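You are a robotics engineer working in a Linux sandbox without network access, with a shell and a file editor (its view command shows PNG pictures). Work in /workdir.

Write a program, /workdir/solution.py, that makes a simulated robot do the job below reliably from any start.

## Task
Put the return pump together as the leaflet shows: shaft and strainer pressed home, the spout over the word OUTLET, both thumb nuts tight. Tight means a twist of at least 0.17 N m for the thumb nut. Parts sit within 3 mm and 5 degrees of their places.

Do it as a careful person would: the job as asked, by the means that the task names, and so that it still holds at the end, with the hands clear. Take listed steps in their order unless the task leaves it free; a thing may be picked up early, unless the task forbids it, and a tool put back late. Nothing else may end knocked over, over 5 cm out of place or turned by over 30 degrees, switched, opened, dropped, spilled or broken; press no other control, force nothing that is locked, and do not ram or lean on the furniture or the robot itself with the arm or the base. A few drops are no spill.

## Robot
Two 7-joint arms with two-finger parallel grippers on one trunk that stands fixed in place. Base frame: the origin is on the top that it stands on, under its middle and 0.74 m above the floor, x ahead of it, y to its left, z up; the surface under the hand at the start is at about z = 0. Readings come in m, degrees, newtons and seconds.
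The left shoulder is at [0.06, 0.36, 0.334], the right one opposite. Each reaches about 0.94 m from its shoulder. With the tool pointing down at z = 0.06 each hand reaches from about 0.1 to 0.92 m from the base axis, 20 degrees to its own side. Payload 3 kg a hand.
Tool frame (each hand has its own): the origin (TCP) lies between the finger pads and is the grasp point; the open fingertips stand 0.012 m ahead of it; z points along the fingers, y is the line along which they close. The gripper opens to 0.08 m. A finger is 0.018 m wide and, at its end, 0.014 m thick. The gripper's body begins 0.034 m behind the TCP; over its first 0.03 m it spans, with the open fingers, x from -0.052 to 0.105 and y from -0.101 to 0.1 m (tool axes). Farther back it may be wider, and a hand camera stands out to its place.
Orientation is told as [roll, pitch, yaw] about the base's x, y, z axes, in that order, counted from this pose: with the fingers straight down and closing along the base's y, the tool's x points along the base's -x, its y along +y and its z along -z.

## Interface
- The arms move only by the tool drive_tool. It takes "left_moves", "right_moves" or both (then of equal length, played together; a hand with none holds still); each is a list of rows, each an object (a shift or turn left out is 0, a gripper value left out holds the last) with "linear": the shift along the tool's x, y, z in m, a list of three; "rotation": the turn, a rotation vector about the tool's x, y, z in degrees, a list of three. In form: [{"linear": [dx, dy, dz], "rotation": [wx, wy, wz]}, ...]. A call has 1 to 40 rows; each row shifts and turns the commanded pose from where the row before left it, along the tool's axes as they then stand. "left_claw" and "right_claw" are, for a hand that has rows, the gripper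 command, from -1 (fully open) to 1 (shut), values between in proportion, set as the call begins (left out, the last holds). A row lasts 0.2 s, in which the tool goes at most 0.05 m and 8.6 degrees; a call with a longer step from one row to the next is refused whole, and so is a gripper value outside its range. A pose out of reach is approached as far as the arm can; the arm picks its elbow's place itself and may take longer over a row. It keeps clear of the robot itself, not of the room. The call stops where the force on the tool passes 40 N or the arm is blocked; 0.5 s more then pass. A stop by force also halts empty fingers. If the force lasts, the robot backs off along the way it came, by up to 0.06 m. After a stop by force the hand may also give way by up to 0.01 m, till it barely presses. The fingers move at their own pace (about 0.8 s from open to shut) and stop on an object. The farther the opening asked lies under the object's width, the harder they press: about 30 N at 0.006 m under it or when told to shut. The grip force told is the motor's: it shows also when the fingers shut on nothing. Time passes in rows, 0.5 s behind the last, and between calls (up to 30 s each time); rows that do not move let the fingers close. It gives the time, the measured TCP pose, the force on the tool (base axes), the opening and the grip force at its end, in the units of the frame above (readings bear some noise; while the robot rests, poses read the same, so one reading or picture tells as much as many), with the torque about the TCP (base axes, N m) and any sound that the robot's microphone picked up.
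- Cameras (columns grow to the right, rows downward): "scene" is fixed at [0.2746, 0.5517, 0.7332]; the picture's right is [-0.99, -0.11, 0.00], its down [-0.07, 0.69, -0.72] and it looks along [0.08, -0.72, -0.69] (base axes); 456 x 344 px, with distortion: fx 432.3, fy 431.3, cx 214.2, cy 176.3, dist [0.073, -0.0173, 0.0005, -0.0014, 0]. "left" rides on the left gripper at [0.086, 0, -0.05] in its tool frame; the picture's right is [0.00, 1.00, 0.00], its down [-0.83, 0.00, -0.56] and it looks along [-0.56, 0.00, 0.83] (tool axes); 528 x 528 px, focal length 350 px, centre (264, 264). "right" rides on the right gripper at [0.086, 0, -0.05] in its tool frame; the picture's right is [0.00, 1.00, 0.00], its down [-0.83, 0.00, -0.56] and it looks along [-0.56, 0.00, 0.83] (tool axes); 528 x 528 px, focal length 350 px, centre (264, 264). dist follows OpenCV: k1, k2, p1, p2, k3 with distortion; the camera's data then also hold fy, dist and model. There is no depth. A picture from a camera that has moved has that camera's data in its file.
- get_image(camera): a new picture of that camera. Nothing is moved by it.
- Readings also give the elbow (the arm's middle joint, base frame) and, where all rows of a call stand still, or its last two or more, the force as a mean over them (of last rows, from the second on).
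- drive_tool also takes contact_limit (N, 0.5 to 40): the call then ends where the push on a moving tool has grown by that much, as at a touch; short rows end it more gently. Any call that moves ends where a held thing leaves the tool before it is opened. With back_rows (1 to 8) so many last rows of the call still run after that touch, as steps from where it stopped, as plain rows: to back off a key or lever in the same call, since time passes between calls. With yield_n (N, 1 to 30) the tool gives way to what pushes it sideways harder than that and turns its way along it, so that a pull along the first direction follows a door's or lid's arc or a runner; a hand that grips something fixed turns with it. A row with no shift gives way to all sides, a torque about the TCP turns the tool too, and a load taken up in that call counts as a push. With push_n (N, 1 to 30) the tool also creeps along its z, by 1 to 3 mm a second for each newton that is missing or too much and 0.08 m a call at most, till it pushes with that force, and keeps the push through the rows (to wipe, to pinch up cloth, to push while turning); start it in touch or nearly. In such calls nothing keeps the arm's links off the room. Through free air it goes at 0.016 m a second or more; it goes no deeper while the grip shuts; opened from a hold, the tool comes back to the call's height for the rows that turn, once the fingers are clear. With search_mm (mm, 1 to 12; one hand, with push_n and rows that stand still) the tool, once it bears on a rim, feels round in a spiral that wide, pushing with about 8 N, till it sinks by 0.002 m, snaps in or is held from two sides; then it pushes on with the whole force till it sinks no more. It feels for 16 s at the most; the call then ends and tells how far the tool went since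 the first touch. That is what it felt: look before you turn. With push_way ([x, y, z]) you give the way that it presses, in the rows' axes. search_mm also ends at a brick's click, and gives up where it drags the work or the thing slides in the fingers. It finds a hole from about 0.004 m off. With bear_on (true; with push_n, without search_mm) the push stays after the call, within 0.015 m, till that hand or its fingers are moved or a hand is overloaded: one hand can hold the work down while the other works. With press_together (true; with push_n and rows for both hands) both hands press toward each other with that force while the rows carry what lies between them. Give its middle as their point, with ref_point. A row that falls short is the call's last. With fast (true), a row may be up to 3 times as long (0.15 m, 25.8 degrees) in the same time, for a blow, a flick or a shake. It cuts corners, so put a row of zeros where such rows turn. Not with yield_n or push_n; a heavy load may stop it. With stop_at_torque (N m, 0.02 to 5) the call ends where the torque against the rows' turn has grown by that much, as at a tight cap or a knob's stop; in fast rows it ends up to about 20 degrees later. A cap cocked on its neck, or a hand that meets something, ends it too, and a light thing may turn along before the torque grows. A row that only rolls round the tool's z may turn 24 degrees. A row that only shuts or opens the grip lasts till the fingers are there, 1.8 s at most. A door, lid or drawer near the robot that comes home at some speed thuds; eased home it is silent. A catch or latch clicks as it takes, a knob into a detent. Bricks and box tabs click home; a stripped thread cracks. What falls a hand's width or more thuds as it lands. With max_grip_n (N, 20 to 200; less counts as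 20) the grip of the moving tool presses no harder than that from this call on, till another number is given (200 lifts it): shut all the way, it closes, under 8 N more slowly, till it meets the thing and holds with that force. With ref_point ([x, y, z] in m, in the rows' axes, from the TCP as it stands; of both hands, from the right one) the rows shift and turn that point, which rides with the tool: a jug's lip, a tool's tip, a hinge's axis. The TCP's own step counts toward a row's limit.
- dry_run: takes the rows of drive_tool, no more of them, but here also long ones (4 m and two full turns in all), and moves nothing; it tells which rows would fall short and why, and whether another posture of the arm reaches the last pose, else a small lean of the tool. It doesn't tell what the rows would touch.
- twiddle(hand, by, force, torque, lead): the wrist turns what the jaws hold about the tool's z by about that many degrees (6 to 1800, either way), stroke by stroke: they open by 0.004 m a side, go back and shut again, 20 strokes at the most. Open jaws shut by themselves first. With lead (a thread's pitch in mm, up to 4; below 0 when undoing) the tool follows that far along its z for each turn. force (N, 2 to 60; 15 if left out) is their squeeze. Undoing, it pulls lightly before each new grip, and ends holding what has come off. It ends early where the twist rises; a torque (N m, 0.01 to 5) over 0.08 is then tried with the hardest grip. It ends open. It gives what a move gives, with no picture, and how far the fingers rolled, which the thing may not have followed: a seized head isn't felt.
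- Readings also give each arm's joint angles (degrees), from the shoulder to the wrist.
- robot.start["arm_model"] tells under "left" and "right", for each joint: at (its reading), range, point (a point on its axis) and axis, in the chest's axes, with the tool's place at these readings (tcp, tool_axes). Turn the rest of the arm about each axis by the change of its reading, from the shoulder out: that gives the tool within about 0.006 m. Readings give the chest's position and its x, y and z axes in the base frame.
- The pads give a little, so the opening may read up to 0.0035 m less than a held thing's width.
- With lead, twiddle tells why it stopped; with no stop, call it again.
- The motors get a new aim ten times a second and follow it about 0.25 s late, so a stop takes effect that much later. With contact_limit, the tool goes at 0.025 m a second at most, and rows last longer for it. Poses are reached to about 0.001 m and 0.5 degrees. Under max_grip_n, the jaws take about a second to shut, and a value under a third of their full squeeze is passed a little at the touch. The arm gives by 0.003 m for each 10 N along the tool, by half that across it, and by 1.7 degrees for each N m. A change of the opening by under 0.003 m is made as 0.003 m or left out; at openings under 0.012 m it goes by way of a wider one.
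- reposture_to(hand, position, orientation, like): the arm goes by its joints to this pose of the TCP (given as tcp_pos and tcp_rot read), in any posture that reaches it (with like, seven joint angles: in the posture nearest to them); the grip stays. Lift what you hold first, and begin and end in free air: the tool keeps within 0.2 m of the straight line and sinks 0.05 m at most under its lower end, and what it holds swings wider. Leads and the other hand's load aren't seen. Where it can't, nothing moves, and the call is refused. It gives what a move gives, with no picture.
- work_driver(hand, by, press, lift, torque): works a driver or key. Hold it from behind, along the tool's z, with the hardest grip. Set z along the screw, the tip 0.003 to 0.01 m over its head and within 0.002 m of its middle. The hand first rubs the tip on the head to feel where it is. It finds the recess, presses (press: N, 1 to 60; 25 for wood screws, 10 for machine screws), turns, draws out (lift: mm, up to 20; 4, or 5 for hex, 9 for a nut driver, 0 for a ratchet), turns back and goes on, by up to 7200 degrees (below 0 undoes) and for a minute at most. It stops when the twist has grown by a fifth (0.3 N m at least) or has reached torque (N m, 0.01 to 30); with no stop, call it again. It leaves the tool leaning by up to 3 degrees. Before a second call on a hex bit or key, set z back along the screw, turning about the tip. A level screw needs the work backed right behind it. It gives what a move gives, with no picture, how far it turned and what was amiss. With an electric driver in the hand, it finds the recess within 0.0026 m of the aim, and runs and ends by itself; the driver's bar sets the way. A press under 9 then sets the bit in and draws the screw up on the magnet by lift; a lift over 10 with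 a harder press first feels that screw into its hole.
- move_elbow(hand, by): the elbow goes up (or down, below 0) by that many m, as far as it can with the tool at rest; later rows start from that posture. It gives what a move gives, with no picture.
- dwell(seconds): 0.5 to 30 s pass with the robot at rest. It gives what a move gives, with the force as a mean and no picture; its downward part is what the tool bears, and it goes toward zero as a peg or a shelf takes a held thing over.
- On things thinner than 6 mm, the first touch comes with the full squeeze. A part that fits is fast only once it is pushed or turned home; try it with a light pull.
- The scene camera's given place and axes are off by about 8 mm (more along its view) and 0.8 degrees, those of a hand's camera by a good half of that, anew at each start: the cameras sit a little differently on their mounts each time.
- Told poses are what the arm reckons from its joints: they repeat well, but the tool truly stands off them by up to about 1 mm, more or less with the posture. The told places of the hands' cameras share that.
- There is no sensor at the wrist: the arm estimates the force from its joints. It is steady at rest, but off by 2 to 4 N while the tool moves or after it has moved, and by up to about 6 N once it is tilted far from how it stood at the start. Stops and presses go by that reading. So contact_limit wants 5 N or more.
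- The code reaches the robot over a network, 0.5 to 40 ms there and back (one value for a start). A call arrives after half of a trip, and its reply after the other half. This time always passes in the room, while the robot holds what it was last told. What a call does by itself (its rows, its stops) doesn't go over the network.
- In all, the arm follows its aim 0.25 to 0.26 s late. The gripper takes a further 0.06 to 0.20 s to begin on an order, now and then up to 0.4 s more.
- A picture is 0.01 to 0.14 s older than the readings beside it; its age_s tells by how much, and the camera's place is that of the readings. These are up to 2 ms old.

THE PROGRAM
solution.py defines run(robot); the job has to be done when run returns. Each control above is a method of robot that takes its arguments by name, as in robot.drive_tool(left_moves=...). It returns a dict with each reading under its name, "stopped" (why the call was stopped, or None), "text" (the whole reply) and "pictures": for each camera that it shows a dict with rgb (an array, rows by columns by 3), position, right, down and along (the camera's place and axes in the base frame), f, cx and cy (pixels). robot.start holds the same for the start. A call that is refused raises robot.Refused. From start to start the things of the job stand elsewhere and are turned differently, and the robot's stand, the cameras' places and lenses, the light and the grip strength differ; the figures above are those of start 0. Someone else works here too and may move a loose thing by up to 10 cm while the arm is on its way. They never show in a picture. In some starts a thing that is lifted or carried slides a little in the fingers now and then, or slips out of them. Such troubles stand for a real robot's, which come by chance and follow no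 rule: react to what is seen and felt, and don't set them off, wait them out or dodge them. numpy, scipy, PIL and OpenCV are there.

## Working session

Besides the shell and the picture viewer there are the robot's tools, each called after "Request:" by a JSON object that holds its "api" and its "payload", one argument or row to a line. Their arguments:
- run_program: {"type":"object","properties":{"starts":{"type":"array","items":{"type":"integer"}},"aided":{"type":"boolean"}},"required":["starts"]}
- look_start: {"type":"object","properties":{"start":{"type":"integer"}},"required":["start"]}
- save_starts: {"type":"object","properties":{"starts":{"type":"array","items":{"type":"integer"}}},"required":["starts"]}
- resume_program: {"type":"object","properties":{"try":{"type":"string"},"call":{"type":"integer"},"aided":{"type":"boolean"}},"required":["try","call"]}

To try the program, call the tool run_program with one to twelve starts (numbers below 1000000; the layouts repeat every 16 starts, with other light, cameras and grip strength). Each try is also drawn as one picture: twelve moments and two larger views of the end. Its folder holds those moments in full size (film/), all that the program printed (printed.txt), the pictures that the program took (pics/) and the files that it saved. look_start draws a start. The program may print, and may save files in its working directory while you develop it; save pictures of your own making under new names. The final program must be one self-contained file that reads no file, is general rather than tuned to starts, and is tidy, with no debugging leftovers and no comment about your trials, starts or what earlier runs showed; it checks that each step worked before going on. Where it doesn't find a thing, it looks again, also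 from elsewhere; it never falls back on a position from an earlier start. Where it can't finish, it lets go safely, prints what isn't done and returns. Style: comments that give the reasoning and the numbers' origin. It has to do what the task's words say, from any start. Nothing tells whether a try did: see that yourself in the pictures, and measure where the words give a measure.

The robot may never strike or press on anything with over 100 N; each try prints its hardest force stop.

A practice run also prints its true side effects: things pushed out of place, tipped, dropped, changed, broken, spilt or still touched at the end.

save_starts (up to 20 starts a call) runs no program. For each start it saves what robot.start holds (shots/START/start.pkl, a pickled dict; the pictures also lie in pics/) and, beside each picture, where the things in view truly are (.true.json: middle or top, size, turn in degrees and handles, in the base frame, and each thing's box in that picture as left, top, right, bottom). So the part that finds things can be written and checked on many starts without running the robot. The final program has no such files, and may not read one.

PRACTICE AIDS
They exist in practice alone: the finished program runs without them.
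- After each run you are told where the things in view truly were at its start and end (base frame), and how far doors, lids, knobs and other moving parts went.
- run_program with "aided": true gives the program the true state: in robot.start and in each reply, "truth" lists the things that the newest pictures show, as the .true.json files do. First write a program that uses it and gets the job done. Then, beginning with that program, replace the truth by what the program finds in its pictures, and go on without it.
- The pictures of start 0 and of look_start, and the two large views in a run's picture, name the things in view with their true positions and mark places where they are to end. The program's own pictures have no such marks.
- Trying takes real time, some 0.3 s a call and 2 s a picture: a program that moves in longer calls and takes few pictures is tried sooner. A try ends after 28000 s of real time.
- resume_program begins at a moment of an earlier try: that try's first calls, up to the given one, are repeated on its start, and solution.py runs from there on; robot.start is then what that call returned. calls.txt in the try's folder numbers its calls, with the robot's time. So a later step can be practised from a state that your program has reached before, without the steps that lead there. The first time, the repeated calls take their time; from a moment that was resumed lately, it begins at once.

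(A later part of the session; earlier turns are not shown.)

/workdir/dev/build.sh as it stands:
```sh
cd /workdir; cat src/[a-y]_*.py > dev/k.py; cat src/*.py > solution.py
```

```bash
cd /workdir && sh dev/build.sh && wc solution.py && awk 'length>120' solution.py | wc -l && ls runs | tail -3
```

```text
  2357  16161 128584 solution.py
0
074_start143
074_start144
074_start145
```

```bash
cd /workdir && cat dev/t64.py && wc -l src/*.py
```

```text
# Monte Carlo: moved (3-10 cm) or dropped parts; keeps the cases without a plan
from t21 import *
RUNS={}
for r in sorted(glob.glob('../runs/0[34567]*_start*')):
    if glob.glob(r+'/cp_look.pkl'): RUNS[int(r.split('start')[1])%16]=r
def world(s,k):
    m=load(RUNS[s],'look'); m.now.update({'left_joint angles':PARKED,'right_joint angles':PARKED})
    corners=LEAFLET_CORNERS+np.sign(LEAFLET_CORNERS)*0.004
    m.obstacles["leaflet"]=[Convex.around(m.leaflet,corners,[(0,-0.267,0.142),(0,0.267,0.055)])]
    for p in m.parts[:k]: m.note(p,m.body.where@p.seat(p.seated)); p.placed=True
    return m
def free(m,p,w,margin):
    c=apply(w,p.skin) if p.shape is not RING else apply(w,p.shape.corners)
    room=min(q.distance(c+EZ*MM).min() for q in m.pieces([p.name])+TRUNK)
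    foot=min(length(c[:,:2]-a.shoulder[:2]+[dx,0]).min()-r for a in m.arms.values() for dx,r in ((0,0.065),(0.07,0.085)))
    return room>margin and foot>margin
def sample(m,p,rng,kind):
    for _ in range(200):
        if kind=='move':
            w=shifted(p.where,turn(EZ,rng.uniform(0,360))@EX*rng.uniform(0.03,0.1))
            if free(m,p,w,0.01): return w
        else:
            lean=[l for l,_ in p.rests if l%180] or [0]
            lean=lean[rng.integers(len(lean))] if rng.random()<0.8 else 0
            at=p.middle[:2]+rng.normal(0,0.04,2) if kind=='drop' else p.middle[:2]+(m.body.middle-p.middle)[:2]*rng.uniform(0.3,1.2)+rng.normal(0,0.07,2)
            w=p.resting(at,rng.uniform(0,360),lean)
            if free(m,p,w,0): return w
if __name__=='__main__':
    half=int(sys.argv[1]); rng=np.random.default_rng(half); bad=[]; n=0
    for rep in range(int(sys.argv[2])):
      for s in sorted(RUNS)[half::2]:
        for k,kind in [(k,'move') for k in (1,3,4,5,6)]+[(k,d) for k in range(7) for d in ('drop','far')]:
            m=world(s,k); p=m.parts[k]
            if p.where is None: continue
            w=sample(m,p,rng,kind)
            if w is None: continue
            m.accept(p,w,[]); t=time.time(); pl=m.choose(p,p.seats(m.body.where)); n+=1
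            if not pl or pl.cost>9:
                print(s,p.name,kind,(p.middle[:2]*1000).round(),f'y{heading(w[:3,2]):.0f} t{angle_between(w[:3,2],EZ):.0f}','foot',round(1000*min(length(p.middle[:2]-a.shoulder[:2]) for a in m.arms.values())),pl and round(pl.cost,1),f'{time.time()-t:.0f}s',n,flush=True)
                bad.append((s,k,kind,p.where,pl and pl.cost)); pickle.dump(bad,open(f'mc{half}.pkl','wb'))
    print('total',n)
   126 src/a_geom.py
   136 src/b_arm.py
   310 src/c_move.py
   161 src/d_shapes.py
   251 src/e_view.py
   185 src/f_parts.py
   212 src/g_plan.py
   402 src/h_look.py
   152 src/i_carry.py
   268 src/j_fit.py
   105 src/k_screw.py
    49 src/z_run.py
  2357 total
```

Request:
{"api": "run_program", "payload": {
  "starts": [200,201,202,203,204,205,206,207,208,209,210,211],
  "aided": false
}}

```text
start 200: the program ran to its end; ended at 1541 s after 973 calls; force stops 0; side effects: none; picture: runs/075_start200/film.png
truly, at the start (base frame, m): impeller middle [0.072, 0.196, 0.033], turned -87.0 degrees; orange seal ring middle [0.185, 0.201, 0.021], turned -75.0 degrees; blue pump cover middle [0.341, -0.436, 0.021], turned -163.0 degrees; ceramic shaft middle [0.161, 0.291, 0.051], turned -75.0 degrees; thumb nut middle [0.158, -0.215, 0.013], turned 54.0 degrees; thumb nut middle [0.355, -0.187, 0.013], turned 105.0 degrees; intake strainer middle [0.338, -0.129, 0.018], turned -6.0 degrees; leaflet middle [0.553, -0.038, 0.133], turned -70.0 degrees
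truly, at the end (base frame, m): blue pump cover middle [0.274, -0.02, 0.109], turned -90.0 degrees; thumb nut middle [0.29, -0.066, 0.111], turned -163.0 degrees; thumb nut middle [0.29, 0.026, 0.111], turned 46.0 degrees; intake strainer middle [0.29, -0.02, 0.138], turned -45.0 degrees; leaflet middle [0.553, -0.038, 0.133], turned -70.0 degrees; pump parts holder middle [0.176, 0.234, 0.014], turned -75.0 degrees
The pump is assembled.

start 201: the program ran to its end; ended at 1426 s after 899 calls; force stops 0; side effects: none; picture: runs/075_start201/film.png
truly, at the start (base frame, m): impeller middle [0.118, -0.134, 0.033], turned 90.0 degrees; blue pump cover middle [0.287, -0.634, 0.021], turned -84.0 degrees; thumb nut middle [0.423, -0.126, 0.013], turned -90.0 degrees; thumb nut middle [0.24, -0.372, 0.013], turned -4.0 degrees; intake strainer middle [0.372, -0.494, 0.018], turned 12.0 degrees; leaflet middle [0.653, -0.169, 0.133], turned -100.0 degrees
truly, at the end (base frame, m): impeller middle [0.29, -0.22, 0.073], turned 155.0 degrees; orange seal ring middle [0.29, -0.219, 0.086], turned -60.0 degrees; blue pump cover middle [0.275, -0.22, 0.109], turned -90.0 degrees; ceramic shaft middle [0.29, -0.22, 0.071], turned -44.0 degrees; thumb nut middle [0.29, -0.266, 0.111], turned -135.0 degrees; thumb nut middle [0.29, -0.174, 0.111], turned -104.0 degrees; intake strainer middle [0.291, -0.22, 0.138], turned 31.0 degrees; leaflet middle [0.653, -0.169, 0.133], turned -100.0 degrees; pump parts holder middle [0.157, 0.111, 0.014], turned -77.0 degrees
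first thumb nut: the left hand did not arrive: stopped in row 6 (left hand): the held thing left the tool; the commanded pose is now the measured one
first thumb nut: the left hand did not arrive: stopped in row 7 (left hand): the held thing left the tool; the commanded pose is now the measured one
The pump is assembled.

start 202: the program ran to its end; ended at 1304 s after 901 calls; force stops 0; side effects: none; picture: runs/075_start202/film.png
truly, at the start (base frame, m): impeller middle [0.13, 0.189, 0.033], turned -171.0 degrees; orange seal ring middle [0.268, 0.167, 0.021], turned -70.0 degrees; blue pump cover middle [0.362, -0.246, 0.021], turned 170.0 degrees; ceramic shaft middle [0.236, 0.254, 0.051], turned -70.0 degrees; thumb nut middle [0.235, -0.33, 0.013], turned 140.0 degrees; thumb nut middle [0.256, -0.389, 0.013], turned -138.0 degrees; intake strainer middle [0.237, -0.255, 0.018], turned 132.0 degrees; leaflet middle [0.563, 0.057, 0.133], turned -81.0 degrees
truly, at the end (base frame, m): blue pump cover middle [0.274, -0.02, 0.109], turned -90.0 degrees; thumb nut middle [0.29, 0.026, 0.111], turned 46.0 degrees; thumb nut middle [0.29, -0.066, 0.111], turned -126.0 degrees; intake strainer middle [0.291, -0.02, 0.138], turned 15.0 degrees; leaflet middle [0.563, 0.057, 0.133], turned -81.0 degrees; pump parts holder middle [0.256, 0.2, 0.014], turned -70.0 degrees
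The pump is assembled.

start 203: the program ran to its end; ended at 1385 s after 768 calls; force stops 0; side effects: none; picture: runs/075_start203/film.png
truly, at the start (base frame, m): impeller middle [0.468, -0.223, 0.033], turned -6.0 degrees; orange seal ring middle [0.246, 0.218, 0.021], turned -79.0 degrees; ceramic shaft middle [0.228, 0.309, 0.051], turned -79.0 degrees; thumb nut middle [0.206, -0.078, 0.013], turned -158.0 degrees; thumb nut middle [0.265, -0.286, 0.013], turned -90.0 degrees; intake strainer middle [0.23, -0.519, 0.018], turned 178.0 degrees; leaflet middle [0.642, -0.2, 0.133], turned -94.0 degrees
truly, at the end (base frame, m): impeller middle [0.29, -0.121, 0.075], turned 90.0 degrees; orange seal ring middle [0.29, -0.119, 0.086], turned 0.0 degrees; blue pump cover middle [0.744, 0.28, 0.018], turned -39.0 degrees; ceramic shaft middle [0.29, -0.12, 0.071], turned -42.0 degrees; thumb nut middle [0.206, -0.078, 0.013], turned -158.0 degrees; thumb nut middle [0.265, -0.286, 0.013], turned -90.0 degrees; intake strainer middle [0.23, -0.519, 0.018], turned 178.0 degrees
impeller: the right hand did not arrive: stopped in row 8 (right hand): the held thing left the tool; the commanded pose is now the measured one
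cover: the left arm did not arrive: stopped (left hand): the held thing left the tool; the commanded pose is now the measured one
cover: the left hand did not arrive: stopped in row 5 (left hand): the held thing left the tool; the commanded pose is now the measured one
cover: the cover was not found
cover: the cover was not found
cover: the cover was not found
cover: the cover was not found
cover: the cover was not found
cover: the cover was not found
cover: the cover was not found
cover: the cover was not found
cover: the cover was not found
Stopped: the cover could not be fitted
Not done: cover not fitted, first thumb nut not fitted, second thumb nut not fitted, strainer not fitted, first thumb nut not tight, second thumb nut not tight

start 204: the program ran to its end; ended at 1316 s after 915 calls; force stops 0; side effects: none; picture: runs/075_start204/film.png
truly, at the start (base frame, m): impeller middle [0.121, 0.223, 0.033], turned 70.0 degrees; orange seal ring middle [0.256, 0.188, 0.021], turned -124.0 degrees; blue pump cover middle [0.236, -0.506, 0.021], turned -141.0 degrees; thumb nut middle [0.176, 0.056, 0.013], turned 164.0 degrees; thumb nut middle [0.279, -0.16, 0.013], turned -127.0 degrees; intake strainer middle [0.125, -0.114, 0.018], turned -16.0 degrees; leaflet middle [0.557, 0.056, 0.133], turned -111.0 degrees
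truly, at the end (base frame, m): blue pump cover middle [0.275, -0.02, 0.109], turned -90.0 degrees; thumb nut middle [0.29, 0.026, 0.111], turned 104.0 degrees; thumb nut middle [0.29, -0.066, 0.111], turned -145.0 degrees; intake strainer middle [0.291, -0.02, 0.138], turned 20.0 degrees; leaflet middle [0.557, 0.056, 0.133], turned -111.0 degrees; pump parts holder middle [0.275, 0.217, 0.014], turned -124.0 degrees
second thumb nut: the left hand did not arrive: stopped in row 9 (left hand): the held thing left the tool; the commanded pose is now the measured one
The pump is assembled.

start 205: the program ran to its end; ended at 4838 s after 3228 calls; force stops 1, the hardest at 61 N; side effects: rp strainer on the floor; picture: runs/075_start205/film.png
truly, at the start (base frame, m): impeller middle [0.258, 0.355, 0.033], turned 124.0 degrees; orange seal ring middle [0.184, 0.492, 0.021], turned -129.0 degrees; blue pump cover middle [0.251, -0.29, 0.021], turned -99.0 degrees; ceramic shaft middle [0.242, 0.565, 0.051], turned -129.0 degrees; thumb nut middle [0.415, 0.064, 0.013], turned 104.0 degrees; intake strainer middle [0.375, -0.112, 0.018], turned 34.0 degrees; leaflet middle [0.591, 0.268, 0.133], turned -97.0 degrees
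truly, at the end (base frame, m): impeller middle [0.29, 0.18, 0.074], turned 84.0 degrees; orange seal ring middle [0.29, 0.18, 0.086], turned -142.0 degrees; blue pump cover middle [0.273, 0.18, 0.109], turned -90.0 degrees; thumb nut middle [0.29, 0.134, 0.111], turned -154.0 degrees; thumb nut middle [0.29, 0.226, 0.111], turned 166.0 degrees; leaflet middle [0.591, 0.268, 0.133], turned -97.0 degrees
first thumb nut: the right arm did not arrive: None
first thumb nut: the right hand did not arrive: stopped in row 8 (right hand): the held thing left the tool; the commanded pose is now the measured one
strainer: the right hand did not arrive: stopped in row 3 (right hand): the held thing left the tool; the commanded pose is now the measured one
strainer: the right hand did not arrive: stopped in row 4 (right hand): the held thing left the tool; the commanded pose is now the measured one
strainer: the right hand did not arrive: stopped in row 6 (right hand): the held thing left the tool; the commanded pose is now the measured one
strainer: the left hand did not arrive: stopped in row 5 (left hand): the held thing left the tool; the commanded pose is now the measured one
strainer: it has left the fingers
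strainer: the strainer was not found
strainer: the fingers did not get hold of it
strainer: the strainer was not found
strainer: the strainer was not found
strainer: the strainer was not found
strainer: the strainer was not found
Stopped: the strainer could not be fitted
Not done: strainer not fitted

start 206: the program ran to its end; ended at 1328 s after 896 calls; force stops 0; side effects: none; picture: runs/075_start206/film.png
truly, at the start (base frame, m): impeller middle [0.215, -0.104, 0.033], turned -82.0 degrees; orange seal ring middle [0.216, 0.179, 0.021], turned -57.0 degrees; blue pump cover middle [0.394, -0.188, 0.021], turned 44.0 degrees; ceramic shaft middle [0.166, 0.257, 0.051], turned -57.0 degrees; thumb nut middle [0.397, -0.052, 0.013], turned -42.0 degrees; thumb nut middle [0.131, -0.233, 0.013], turned -83.0 degrees; intake strainer middle [0.266, -0.349, 0.018], turned -121.0 degrees; leaflet middle [0.608, -0.14, 0.133], turned -92.0 degrees
truly, at the end (base frame, m): blue pump cover middle [0.274, -0.019, 0.109], turned -90.0 degrees; thumb nut middle [0.29, 0.026, 0.111], turned 48.0 degrees; thumb nut middle [0.29, -0.066, 0.111], turned -45.0 degrees; intake strainer middle [0.29, -0.019, 0.138], turned 19.0 degrees; pump parts holder middle [0.197, 0.209, 0.014], turned -57.0 degrees; leaflet middle [0.608, -0.14, 0.133], turned -92.0 degrees
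The pump is assembled.

start 207: the program ran to its end; ended at 1332 s after 879 calls; force stops 0; side effects: none; picture: runs/075_start207/film.png
truly, at the start (base frame, m): impeller middle [0.108, 0.229, 0.033], turned 89.0 degrees; orange seal ring middle [0.33, 0.409, 0.021], turned -111.0 degrees; blue pump cover middle [0.408, 0.198, 0.021], turned -141.0 degrees; ceramic shaft middle [0.363, 0.496, 0.051], turned -111.0 degrees; thumb nut middle [0.25, -0.091, 0.013], turned 24.0 degrees; thumb nut middle [0.142, 0.134, 0.013], turned 65.0 degrees; intake strainer middle [0.371, -0.389, 0.018], turned 16.0 degrees; leaflet middle [0.65, 0.101, 0.133], turned -101.0 degrees; pump parts holder middle [0.342, 0.442, 0.014], turned -111.0 degrees
truly, at the end (base frame, m): orange seal ring middle [0.29, 0.08, 0.086], turned -139.0 degrees; blue pump cover middle [0.275, 0.081, 0.109], turned -90.0 degrees; thumb nut middle [0.29, 0.126, 0.111], turned 64.0 degrees; thumb nut middle [0.29, 0.034, 0.111], turned -122.0 degrees; intake strainer middle [0.291, 0.08, 0.138], turned -31.0 degrees; leaflet middle [0.65, 0.101, 0.133], turned -101.0 degrees; pump parts holder middle [0.342, 0.442, 0.014], turned -111.0 degrees
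The pump is assembled.

start 208: the program ran to its end; ended at 1311 s after 893 calls; force stops 0; side effects: none; picture: runs/075_start208/film.png
truly, at the start (base frame, m): impeller middle [0.296, 0.044, 0.033], turned -42.0 degrees; orange seal ring middle [0.145, 0.077, 0.021], turned -74.0 degrees; blue pump cover middle [0.142, -0.193, 0.021], turned 61.0 degrees; ceramic shaft middle [0.119, 0.166, 0.051], turned -74.0 degrees; thumb nut middle [0.285, -0.353, 0.013], turned 62.0 degrees; thumb nut middle [0.237, -0.427, 0.013], turned 158.0 degrees; intake strainer middle [0.447, -0.345, 0.018], turned 138.0 degrees; leaflet middle [0.577, -0.037, 0.133], turned -106.0 degrees
truly, at the end (base frame, m): impeller middle [0.29, -0.121, 0.074], turned -113.0 degrees; blue pump cover middle [0.274, -0.121, 0.109], turned -90.0 degrees; ceramic shaft middle [0.29, -0.12, 0.071], turned -16.0 degrees; thumb nut middle [0.29, -0.074, 0.111], turned 108.0 degrees; thumb nut middle [0.29, -0.166, 0.111], turned -118.0 degrees; intake strainer middle [0.291, -0.121, 0.138], turned 20.0 degrees; leaflet middle [0.577, -0.037, 0.133], turned -106.0 degrees; pump parts holder middle [0.138, 0.105, 0.014], turned -74.0 degrees
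The pump is assembled.

start 209: the program ran to its end; ended at 2527 s after 1652 calls; force stops 0; side effects: none; picture: runs/075_start209/film.png
truly, at the start (base frame, m): impeller middle [0.459, 0.158, 0.033], turned 159.0 degrees; orange seal ring middle [0.12, 0.164, 0.021], turned -106.0 degrees; blue pump cover middle [0.392, -0.161, 0.021], turned 116.0 degrees; ceramic shaft middle [0.146, 0.254, 0.051], turned -106.0 degrees; thumb nut middle [0.248, -0.341, 0.013], turned 43.0 degrees; thumb nut middle [0.398, -0.494, 0.013], turned -46.0 degrees; intake strainer middle [0.224, -0.225, 0.018], turned 157.0 degrees; leaflet middle [0.578, -0.157, 0.133], turned -91.0 degrees
truly, at the end (base frame, m): impeller middle [0.29, -0.02, 0.075], turned 139.0 degrees; blue pump cover middle [0.275, -0.02, 0.109], turned -90.0 degrees; thumb nut middle [0.29, -0.066, 0.111], turned -59.0 degrees; thumb nut middle [0.29, 0.026, 0.111], turned 62.0 degrees; intake strainer middle [0.291, -0.02, 0.138], turned -8.0 degrees; leaflet middle [0.578, -0.157, 0.133], turned -91.0 degrees; pump parts holder middle [0.13, 0.198, 0.014], turned -106.0 degrees
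second thumb nut: the left hand did not arrive: stopped in row 8 (left hand): the held thing left the tool; the commanded pose is now the measured one
second thumb nut: the left hand did not arrive: stopped in row 5 (left hand): the held thing left the tool; the commanded pose is now the measured one
second thumb nut: the left hand did not arrive: stopped in row 9 (left hand): the held thing left the tool; the commanded pose is now the measured one
second thumb nut: the left hand did not arrive: stopped in row 6 (left hand): the held thing left the tool; the commanded pose is now the measured one
strainer: the left hand did not arrive: stopped in row 8 (left hand): the held thing left the tool; the commanded pose is now the measured one
strainer: no grip on it is in reach
The pump is assembled.

start 210: the program ran to its end; ended at 1214 s after 808 calls; force stops 0; side effects: none; picture: runs/075_start210/film.png
truly, at the start (base frame, m): impeller middle [0.207, 0.318, 0.033], turned 159.0 degrees; orange seal ring middle [0.353, 0.368, 0.021], turned -109.0 degrees; ceramic shaft middle [0.384, 0.456, 0.051], turned -109.0 degrees; thumb nut middle [0.084, -0.039, 0.013], turned 64.0 degrees; intake strainer middle [0.373, -0.022, 0.018], turned 35.0 degrees; pump parts holder middle [0.365, 0.401, 0.014], turned -109.0 degrees; leaflet middle [0.62, 0.069, 0.133], turned -95.0 degrees
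truly, at the end (base frame, m): orange seal ring middle [0.291, 0.181, 0.086], turned -148.0 degrees; blue pump cover middle [0.274, 0.18, 0.109], turned -90.0 degrees; thumb nut middle [0.29, 0.226, 0.111], turned 61.0 degrees; thumb nut middle [0.29, 0.134, 0.111], turned -167.0 degrees; intake strainer middle [0.29, 0.18, 0.138], turned -30.0 degrees; pump parts holder middle [0.365, 0.401, 0.014], turned -109.0 degrees; leaflet middle [0.62, 0.069, 0.133], turned -95.0 degrees
The pump is assembled.

start 211: the program ran to its end; ended at 1306 s after 859 calls; force stops 0; side effects: none; picture: runs/075_start211/film.png
truly, at the start (base frame, m): impeller middle [0.294, 0.348, 0.033], turned -131.0 degrees; orange seal ring middle [0.153, 0.472, 0.021], turned -116.0 degrees; blue pump cover middle [0.294, -0.034, 0.021], turned 11.0 degrees; thumb nut middle [0.369, -0.19, 0.013], turned 103.0 degrees; thumb nut middle [0.27, -0.142, 0.013], turned 19.0 degrees; intake strainer middle [0.191, -0.249, 0.018], turned 74.0 degrees
truly, at the end (base frame, m): blue pump cover middle [0.275, 0.181, 0.109], turned -90.0 degrees; thumb nut middle [0.29, 0.134, 0.111], turned -129.0 degrees; thumb nut middle [0.29, 0.226, 0.111], turned 61.0 degrees; intake strainer middle [0.291, 0.181, 0.138], turned -30.0 degrees; leaflet middle [0.512, 0.311, 0.133], turned -85.0 degrees; pump parts holder middle [0.167, 0.501, 0.014], turned -116.0 degrees
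impeller: the right hand did not arrive: stopped in row 3 (right hand): the held thing left the tool; the commanded pose is now the measured one
The pump is assembled.
```

```bash
cd /workdir && cp solution.py keep/clean4.py && rm -rf keep/src_075 && cp -r src keep/src_075 && ls runs/075_start203 runs/075_start203/pics | head -30; wc -l runs/075_start203/calls.txt; tail -n +330 runs/075_start203/calls.txt | head -20 | cut -c1-250; cat dev/t51.py dev/t55.py
```

```text
runs/075_start203:
calls.txt
film
film.png
pics
printed.txt
solution.py

runs/075_start203/pics:
000_left.json
000_left.png
000_right.json
000_right.png
000_scene.json
000_scene.png
010_left.json
010_left.png
013_left.json
013_left.png
017_left.json
017_left.png
020_left.json
020_left.png
026_left.json
026_left.png
035_right.json
035_right.png
038_right.json
038_right.png
042_right.json
768 runs/075_start203/calls.txt
330 564.5 s reposture_to
331 565.2 s drive_tool
332 565.2 s get_image
333 566.5 s drive_tool
334 566.5 s dry_run
335 567.6 s drive_tool
336 567.6 s get_image
337 572.4 s drive_tool
338 573.5 s drive_tool
339 574.6 s drive_tool
340 574.7 s dry_run
341 577.0 s drive_tool
342 586.5 s reposture_to
343 588.5 s reposture_to
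344 588.5 s dry_run
345 589.9 s drive_tool
346 591.6 s reposture_to
347 593.0 s drive_tool
348 593.0 s get_image
349 596.3 s reposture_to
from t21 import *
import os
def pics(run,count=None):
    out=[]
    for f in sorted(glob.glob(run+'/pics/*.json'),key=lambda f:int(os.path.basename(f).split('_')[0])):
        n,h=os.path.basename(f)[:-5].split('_')
        if int(n)==0 or h=='scene': continue
        p=json.load(open(f)); p['rgb']=cv2.imread(f[:-5]+'.png')[...,::-1].copy(); out.append((int(n),h,p))
    return out[:count]
def vw(m,h,p):
    u,_,v=np.linalg.svd(np.c_[p['right'],p['down'],p['along']]); T=pose(p['position'],u@v)@inverse(CAMERA_ON_TOOL)
    v=View(p,m.mounts[h],T,0.08,[]); v.raw=p['rgb']; return v
if __name__=='__main__':
    m=Fitter(R()); P=pics('../runs/061_start109',10); V=[vw(m,h,p) for n,h,p in P]
    small=[v.coarse(4) for v in V]
    guesses = [pose((0.56, 0, 0), turn(EZ, yaw)) for yaw in range(-135, -44, 5)]
    w=best_match(LEAFLET, guesses, small, [v.free() for v in small], (0.18, 0.42), 0.012)
    print(w[:2,3],heading(w[:3,0]))
    w2,s=fit(LEAFLET,w,small,[0.02, 0.02, 0, 0, 0, 5], reaches=(4, 3, 2)); print(w2[:2,3],heading(w2[:3,0]),s)
    T=pose((0.594,0.268,0),turn(EZ,-97)); print('true',[ (round(match(LEAFLET,x,small,[v.free() for v in small],np.zeros((1,3)))[0][0],2),round(match(LEAFLET,x,small,[v.free() for v in small],np.zeros((1,3)))[1][0],2)) for x in (T,w,w2)])
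    ims=[]
    for v in V:
        im=v.raw.copy()
        for W,c in ((T,(0,255,0)),(w2,(255,0,0))):
            for p in v.outline(LEAFLET,W,6)[1]: cv2.circle(im,tuple(np.clip(p,-9999,9999).astype(int).tolist()),2,c,-1)
        ims.append(im)
    mont(ims,5,'../pics/m.png',0.55)
from t51 import *
run=sys.argv[1]; P=pics(run); calls=[l.split() for l in open(run+'/calls.txt') if 'get_image' in l]
a,b=int(sys.argv[2]),int(sys.argv[3]); ims=[]
for k,((n,h,p),c) in enumerate(zip(P,calls)):
    if a<=k<b:
        print(k,n,h,'call',c[0],'t',c[1],np.round(p['position'],3),np.round(p['along'],2))
        im=cv2.resize(p['rgb'],(300,300),interpolation=cv2.INTER_AREA); cv2.putText(im,f'{k} c{c[0]}',(5,20),0,0.6,(255,255,0),2); ims.append(im)
mont(ims,5,'../pics/m.png')
```

View /workdir/runs/075_start203/film.png

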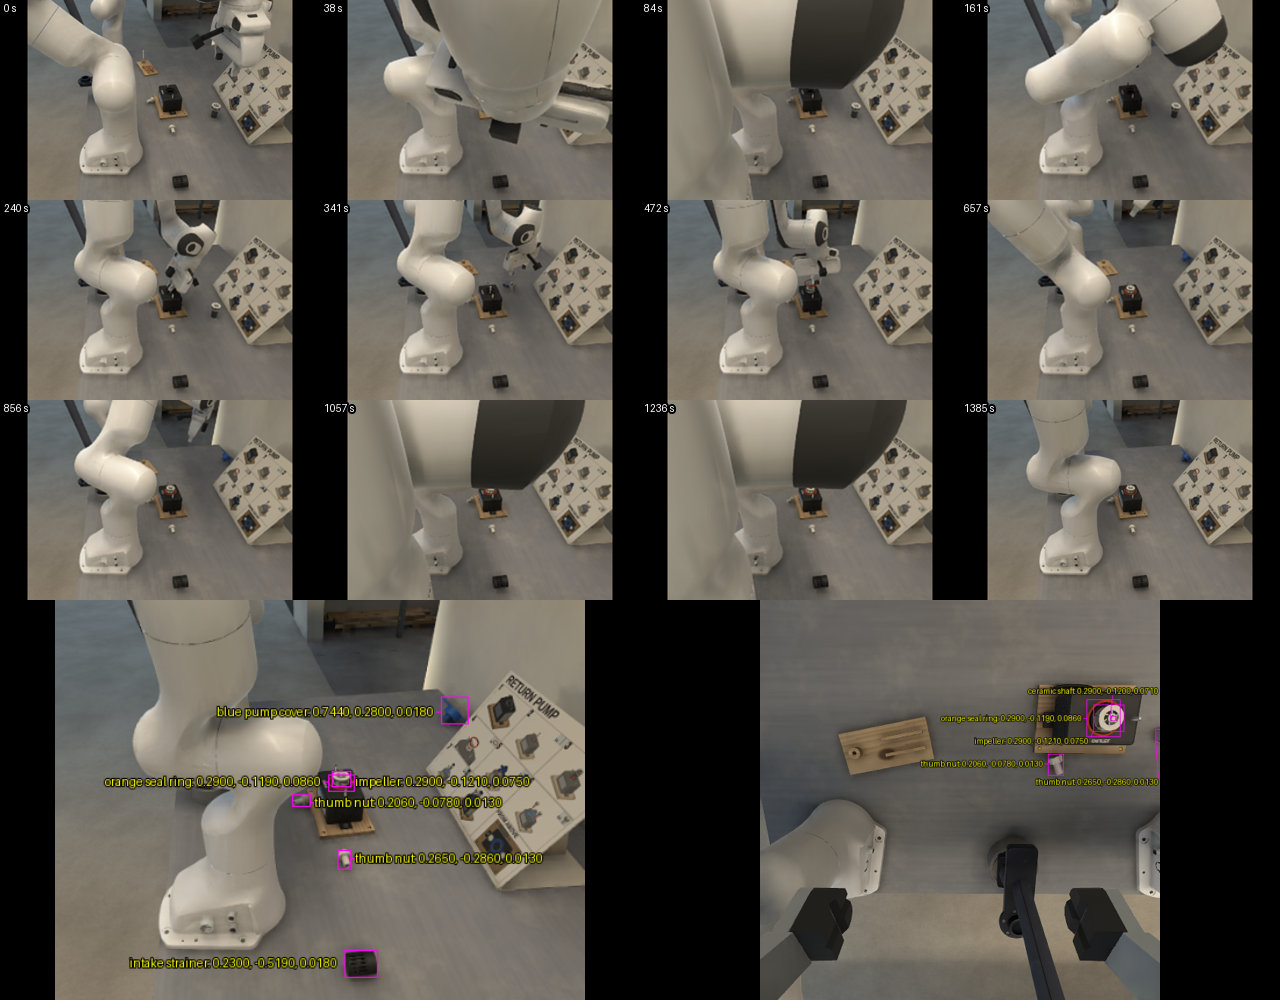

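View /workdir/runs/075_start205/film.png

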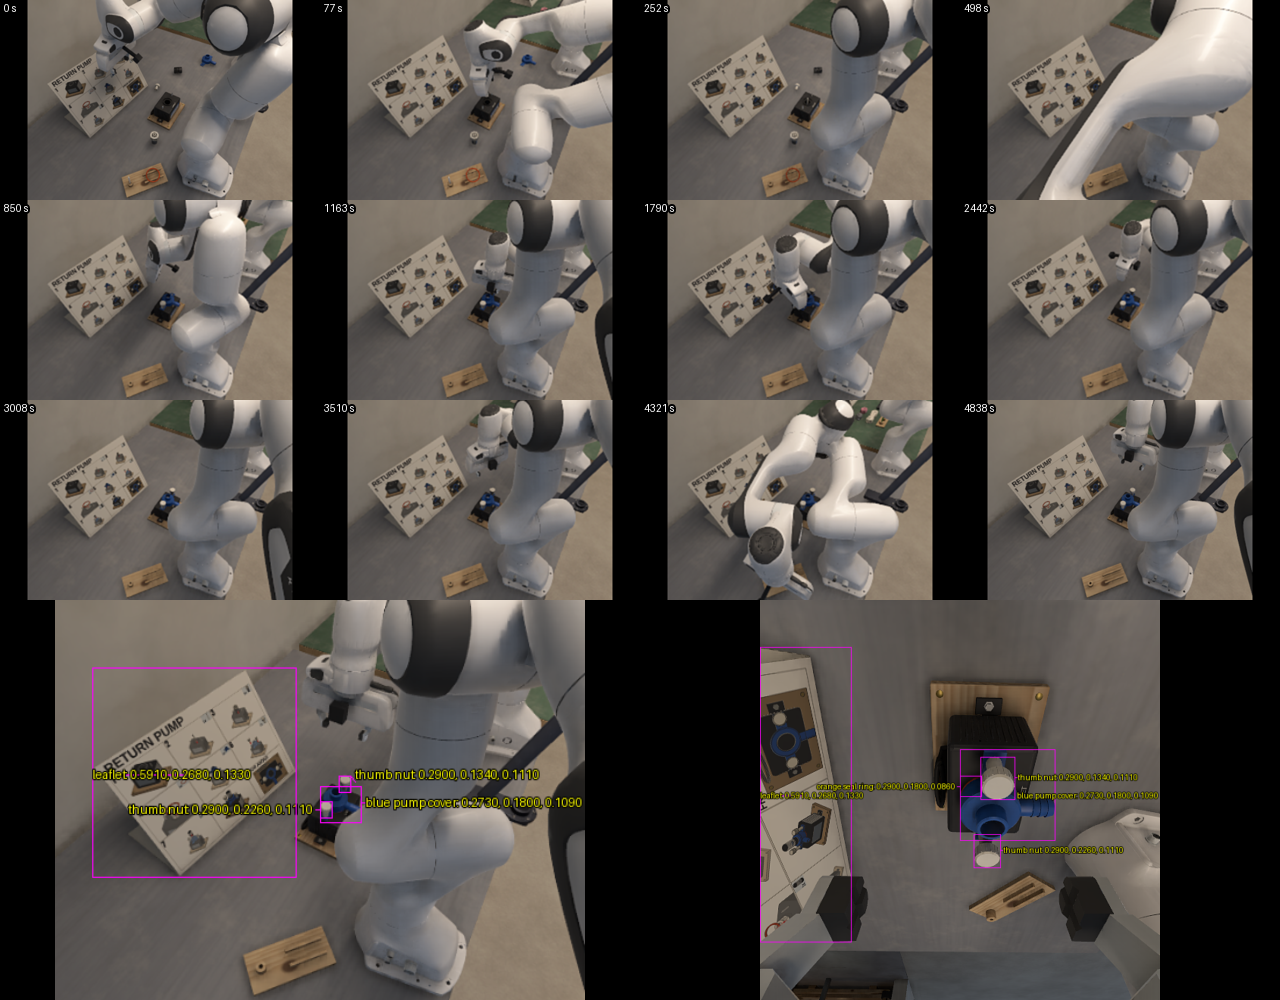

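```bash
cd /workdir && cat src/i_carry.py src/z_run.py
```

```text
# ------------------------------------------------------------------ taking, carrying and putting down
TOUCH = 7.0  # N; the force reading itself wanders by up to 4 N while the tool moves


class Carrier(Watcher):
    def __init__(self, robot):
        super().__init__(robot)
        self.carried = None  # the plan of the part that is in a hand

    def holds(self, hand):
        """Whether anything is between the shut fingers: empty ones read 0, a pinched ring 2 mm or more."""
        if self.now[hand + "_grasp_force"] < 10:
            self.fingers(hand, 0)  # a stop by force halts the fingers where they are
        return self.gap(hand) > MM

    def check_hold(self, plan):
        """The pads give by up to 3.5 mm. A part that is only to be laid elsewhere may be held in any way."""
        if not self.holds(plan.hand):
            raise Trouble("it has left the fingers")
        gap = self.gap(plan.hand)
        if not plan.is_relay and not min(0.7 * plan.width, plan.width - 4 * MM) < gap < plan.width + 4 * MM:
            plan.is_relay = True
            raise Trouble("it sits askew in the fingers")

    def reach(self, part):
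        """Bring a hand to just before a grip, and give its plan; None if things are not where they were thought."""
        plan = self.choose(part, part.seats(self.body.where))
        if plan is None:
            self.note(part, None)
            raise Trouble("no grip on it is in reach")
        hand = plan.hand
        self.go(hand, self.way_to_grip(part.where @ plan.held))
        self.fingers(hand, OPEN)
        view = self.picture(hand)
        if not self.still_there(part, view) or self.neighbours_moved(part, view):
            return None
        way = self.way_to_grip(part.where @ plan.held)
        self.fingers(hand, plan.opening)
        if not self.in_reach(hand, *way):
            self.setbacks.append((hand, way[-1]))
            return None
        self.glide(hand, *way[:2])
        if self.still_there(part, self.picture(hand)):
            return plan
        self.withdraw(hand)
        return None

    def take(self, part, plan):
        hand, tool = plan.hand, part.where @ plan.held
        self.line(hand, self.way_to_grip(tool)[1], shifted(tool, EZ * plan.sink), step=3 * MM, contact_limit=TOUCH + 3)
        if plan.sink and self.aim[hand] is not None:
            self.line(hand, shifted(tool, -EZ * plan.sink), step=MM, contact_limit=TOUCH)
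            self.line(hand, self.tool(hand))
        arrived = apart(self.tool(hand), tool)[0] < 3 * MM + plan.sink / 3
        if arrived:
            self.fingers(hand, 0)
        narrowest = 0.3 * part.width if plan.is_relay else min(0.7 * part.width, part.width - 3.5 * MM)
        if not arrived or not narrowest < self.gap(hand) < min(plan.width + 4 * MM, plan.opening - 3 * MM):
            self.setbacks.append((hand, tool))
            self.fingers(hand, plan.opening)
            raise Trouble("the fingers did not get hold of it")
        self.carried, self.load[hand] = plan, apply(inverse(plan.held), part.shape.corners[::3])
        self.note(part, None)
        # First straight up, out of the shaft's socket.
        self.glide(hand, shifted(tool, EZ * (0.025 if part is self.shaft else 0.01)), step=4 * MM)
        self.withdraw(hand)

    def withdraw(self, hand, skip=(), rise=0.0):
        """Into free air: straight up if there is room for that, else back along the fingers first."""
        start, ways = self.commanded(hand), []
        for corner in (start, start @ pose((0, 0, -STAND_OFF))):
            lowest = apply(corner, np.vstack([finger_skin(OPEN), HAND_SKIN, self.load[hand]]))[:, 2].min()
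            up = max(TRAVEL_FLOOR - lowest, start[2, 3] + rise - corner[2, 3], 0)
            ways.append([corner, shifted(corner, EZ * up)])
        rooms = [min(self.hand_room(between(a, b, share), self.gap(hand), skip)
                     for a, b in ((start, way[0]), way) for share in (0.4, 0.7, 1)) for way in ways]
        if rooms[0] < 2 * MM and rooms[1] > rooms[0] + MM:
            ways = ways[1:]
        if apart(start, ways[0][-1])[0] > MM:
            shorter = [[way[0], between(*way, 0.6)] for way in ways]
            way = next((way for way in ways + shorter if self.in_reach(hand, *way)), ways[0])
            self.glide(hand, *way, step=0.012)

    def carry(self, part, plan):
        """To free air above the plan's target."""
        way = self.way_to_target(part, plan.held, plan.target)
        self.go(plan.hand, way)
        if not self.in_reach(plan.hand, *way):
            self.setbacks.append((plan.hand, way[-1]))
            raise Trouble("the arm cannot bring it down there")
        self.glide(plan.hand, way[0])
        self.check_hold(plan)

    def let_go(self, part, plan):
        """Take the load off the arm first, or it would spring on as the fingers open."""
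        hand = plan.hand
        self.line(hand, self.tool(hand), step=MM)
        self.fingers(hand, max(self.gap(hand) + 0.011, 0.0125) if part is not self.ring else 0.0125)
        self.carried, self.load[hand] = None, NO_LOAD
        self.note(part, self.tool(hand) @ inverse(plan.held))
        self.withdraw(hand, [part.name], rise=STAND_OFF)

    def set_down(self, part, plan):
        self.carry(part, plan)
        tool = plan.target @ plan.held
        # It may have slid or swung down in the fingers, so the last 40 mm are felt for.
        self.glide(plan.hand, shifted(tool, EZ * 0.04), step=0.012)
        self.line(plan.hand, shifted(tool, -EZ * MM), step=1.5 * MM, contact_limit=TOUCH)
        self.let_go(part, plan)
        self.accept(part, plan.target, [])
        self.still_there(part, self.picture(plan.hand))

    def replan(self, part, targets, worst):
        """Find the part in the hand the best of some targets; False if none costs less than the worst."""
        self.costs, self.carried.cost = {}, 0.0
        best = self.plan_target(part, self.carried, targets, Plan(worst))
        self.carried = best if best.hand else self.carried
        return best.hand is not None

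    def put_aside(self, part):
        """Lay the part in the hand on a free place."""
        places = self.free_places(part, self.tool(self.carried.hand)[:3, 3], 4)
        self.carried.is_relay = True
        # If it has slid up between the fingers, they meet the bench first and it is let go from just above.
        for level, (lean, _) in itertools.product((0, 12), part.rests):
            rests = [rest for place in places for yaw in range(0, 360, 30)
                     for rest in part.spun(part.resting(place, yaw, lean, level))]
            if self.replan(part, rests, HOPELESS):
                return self.set_down(part, self.carried)
        raise Trouble("there is no place to put it down")

    def lower_anywhere(self, part):
        """The last resort for a part that cannot be carried off: straight down until it rests on something."""
        hand = self.carried.hand
        self.line(hand, shifted(self.tool(hand), -EZ * self.tool(hand)[2, 3]), step=3 * MM, contact_limit=TOUCH)
        self.let_go(part, self.carried)

    def recover(self, part):
        """After trouble both hands go up into free air; a part that is still held gets a new target."""
        plan = self.carried
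        if plan and not self.holds(plan.hand):
            part.last_seen = self.tool(plan.hand)[:3, 3]
            self.carried, self.load[plan.hand] = None, NO_LOAD
        for hand in HANDS:
            self.withdraw(hand, [part.name])
        if self.carried:
            plan.troubles += 1
            seats = part.seats(self.body.where)
            if plan.is_relay or plan.troubles > 2 or not self.replan(part, seats, HOPELESS):
                self.put_aside(part)


# ------------------------------------------------------------------ the whole job
class Assembler(Screwer):
    def __init__(self, robot):
        super().__init__(robot)
        self.tight = []

    def assemble(self):
        self.look_round()
        self.fit_part(self.shaft)
        self.fit_part(self.impeller)
        if self.sounds[-1:] == ["pop"]:
            self.push_home(self.shaft)  # the impeller has pulled it out of its catch
        self.fit_part(self.ring)
        self.fit_part(self.cover)
        for nut in self.nuts:
            self.fit_part(nut)
            self.work_nut(self.run_down, nut)
        # The cover rocks on its seal, so the nut that was tightened first is tried again after the other.
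        for nut in self.nuts[::-1] + self.nuts[1:]:
            if self.work_nut(self.tighten, nut):
                self.tight.append(nut)
        self.fit_part(self.strainer)

    def stand_back(self):
        """Put down what is still held, and take both hands away from the work."""
        if self.carried:
            part = next(part for part in self.parts if not part.placed)
            try:
                self.put_aside(part)
            except Trouble:
                if self.carried:
                    self.lower_anywhere(part)
        for hand in HANDS:
            self.withdraw(hand, rise=0.03)

    def left_undone(self):
        return ([f"{part.name} not fitted" for part in self.parts if not part.placed]
                + [f"{nut.name} not tight" for nut in self.nuts if nut not in self.tight])


def run(robot):
    assembler = Assembler(robot)
    for work in (assembler.assemble, assembler.stand_back):
        try:
            work()
        except Exception as trouble:  # whatever stops the work, the hands are still to let go and stand back
            print(f"Stopped: {trouble}")
    undone = assembler.left_undone()
    print("Not done: " + ", ".join(undone) if undone else "The pump is assembled.")
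```

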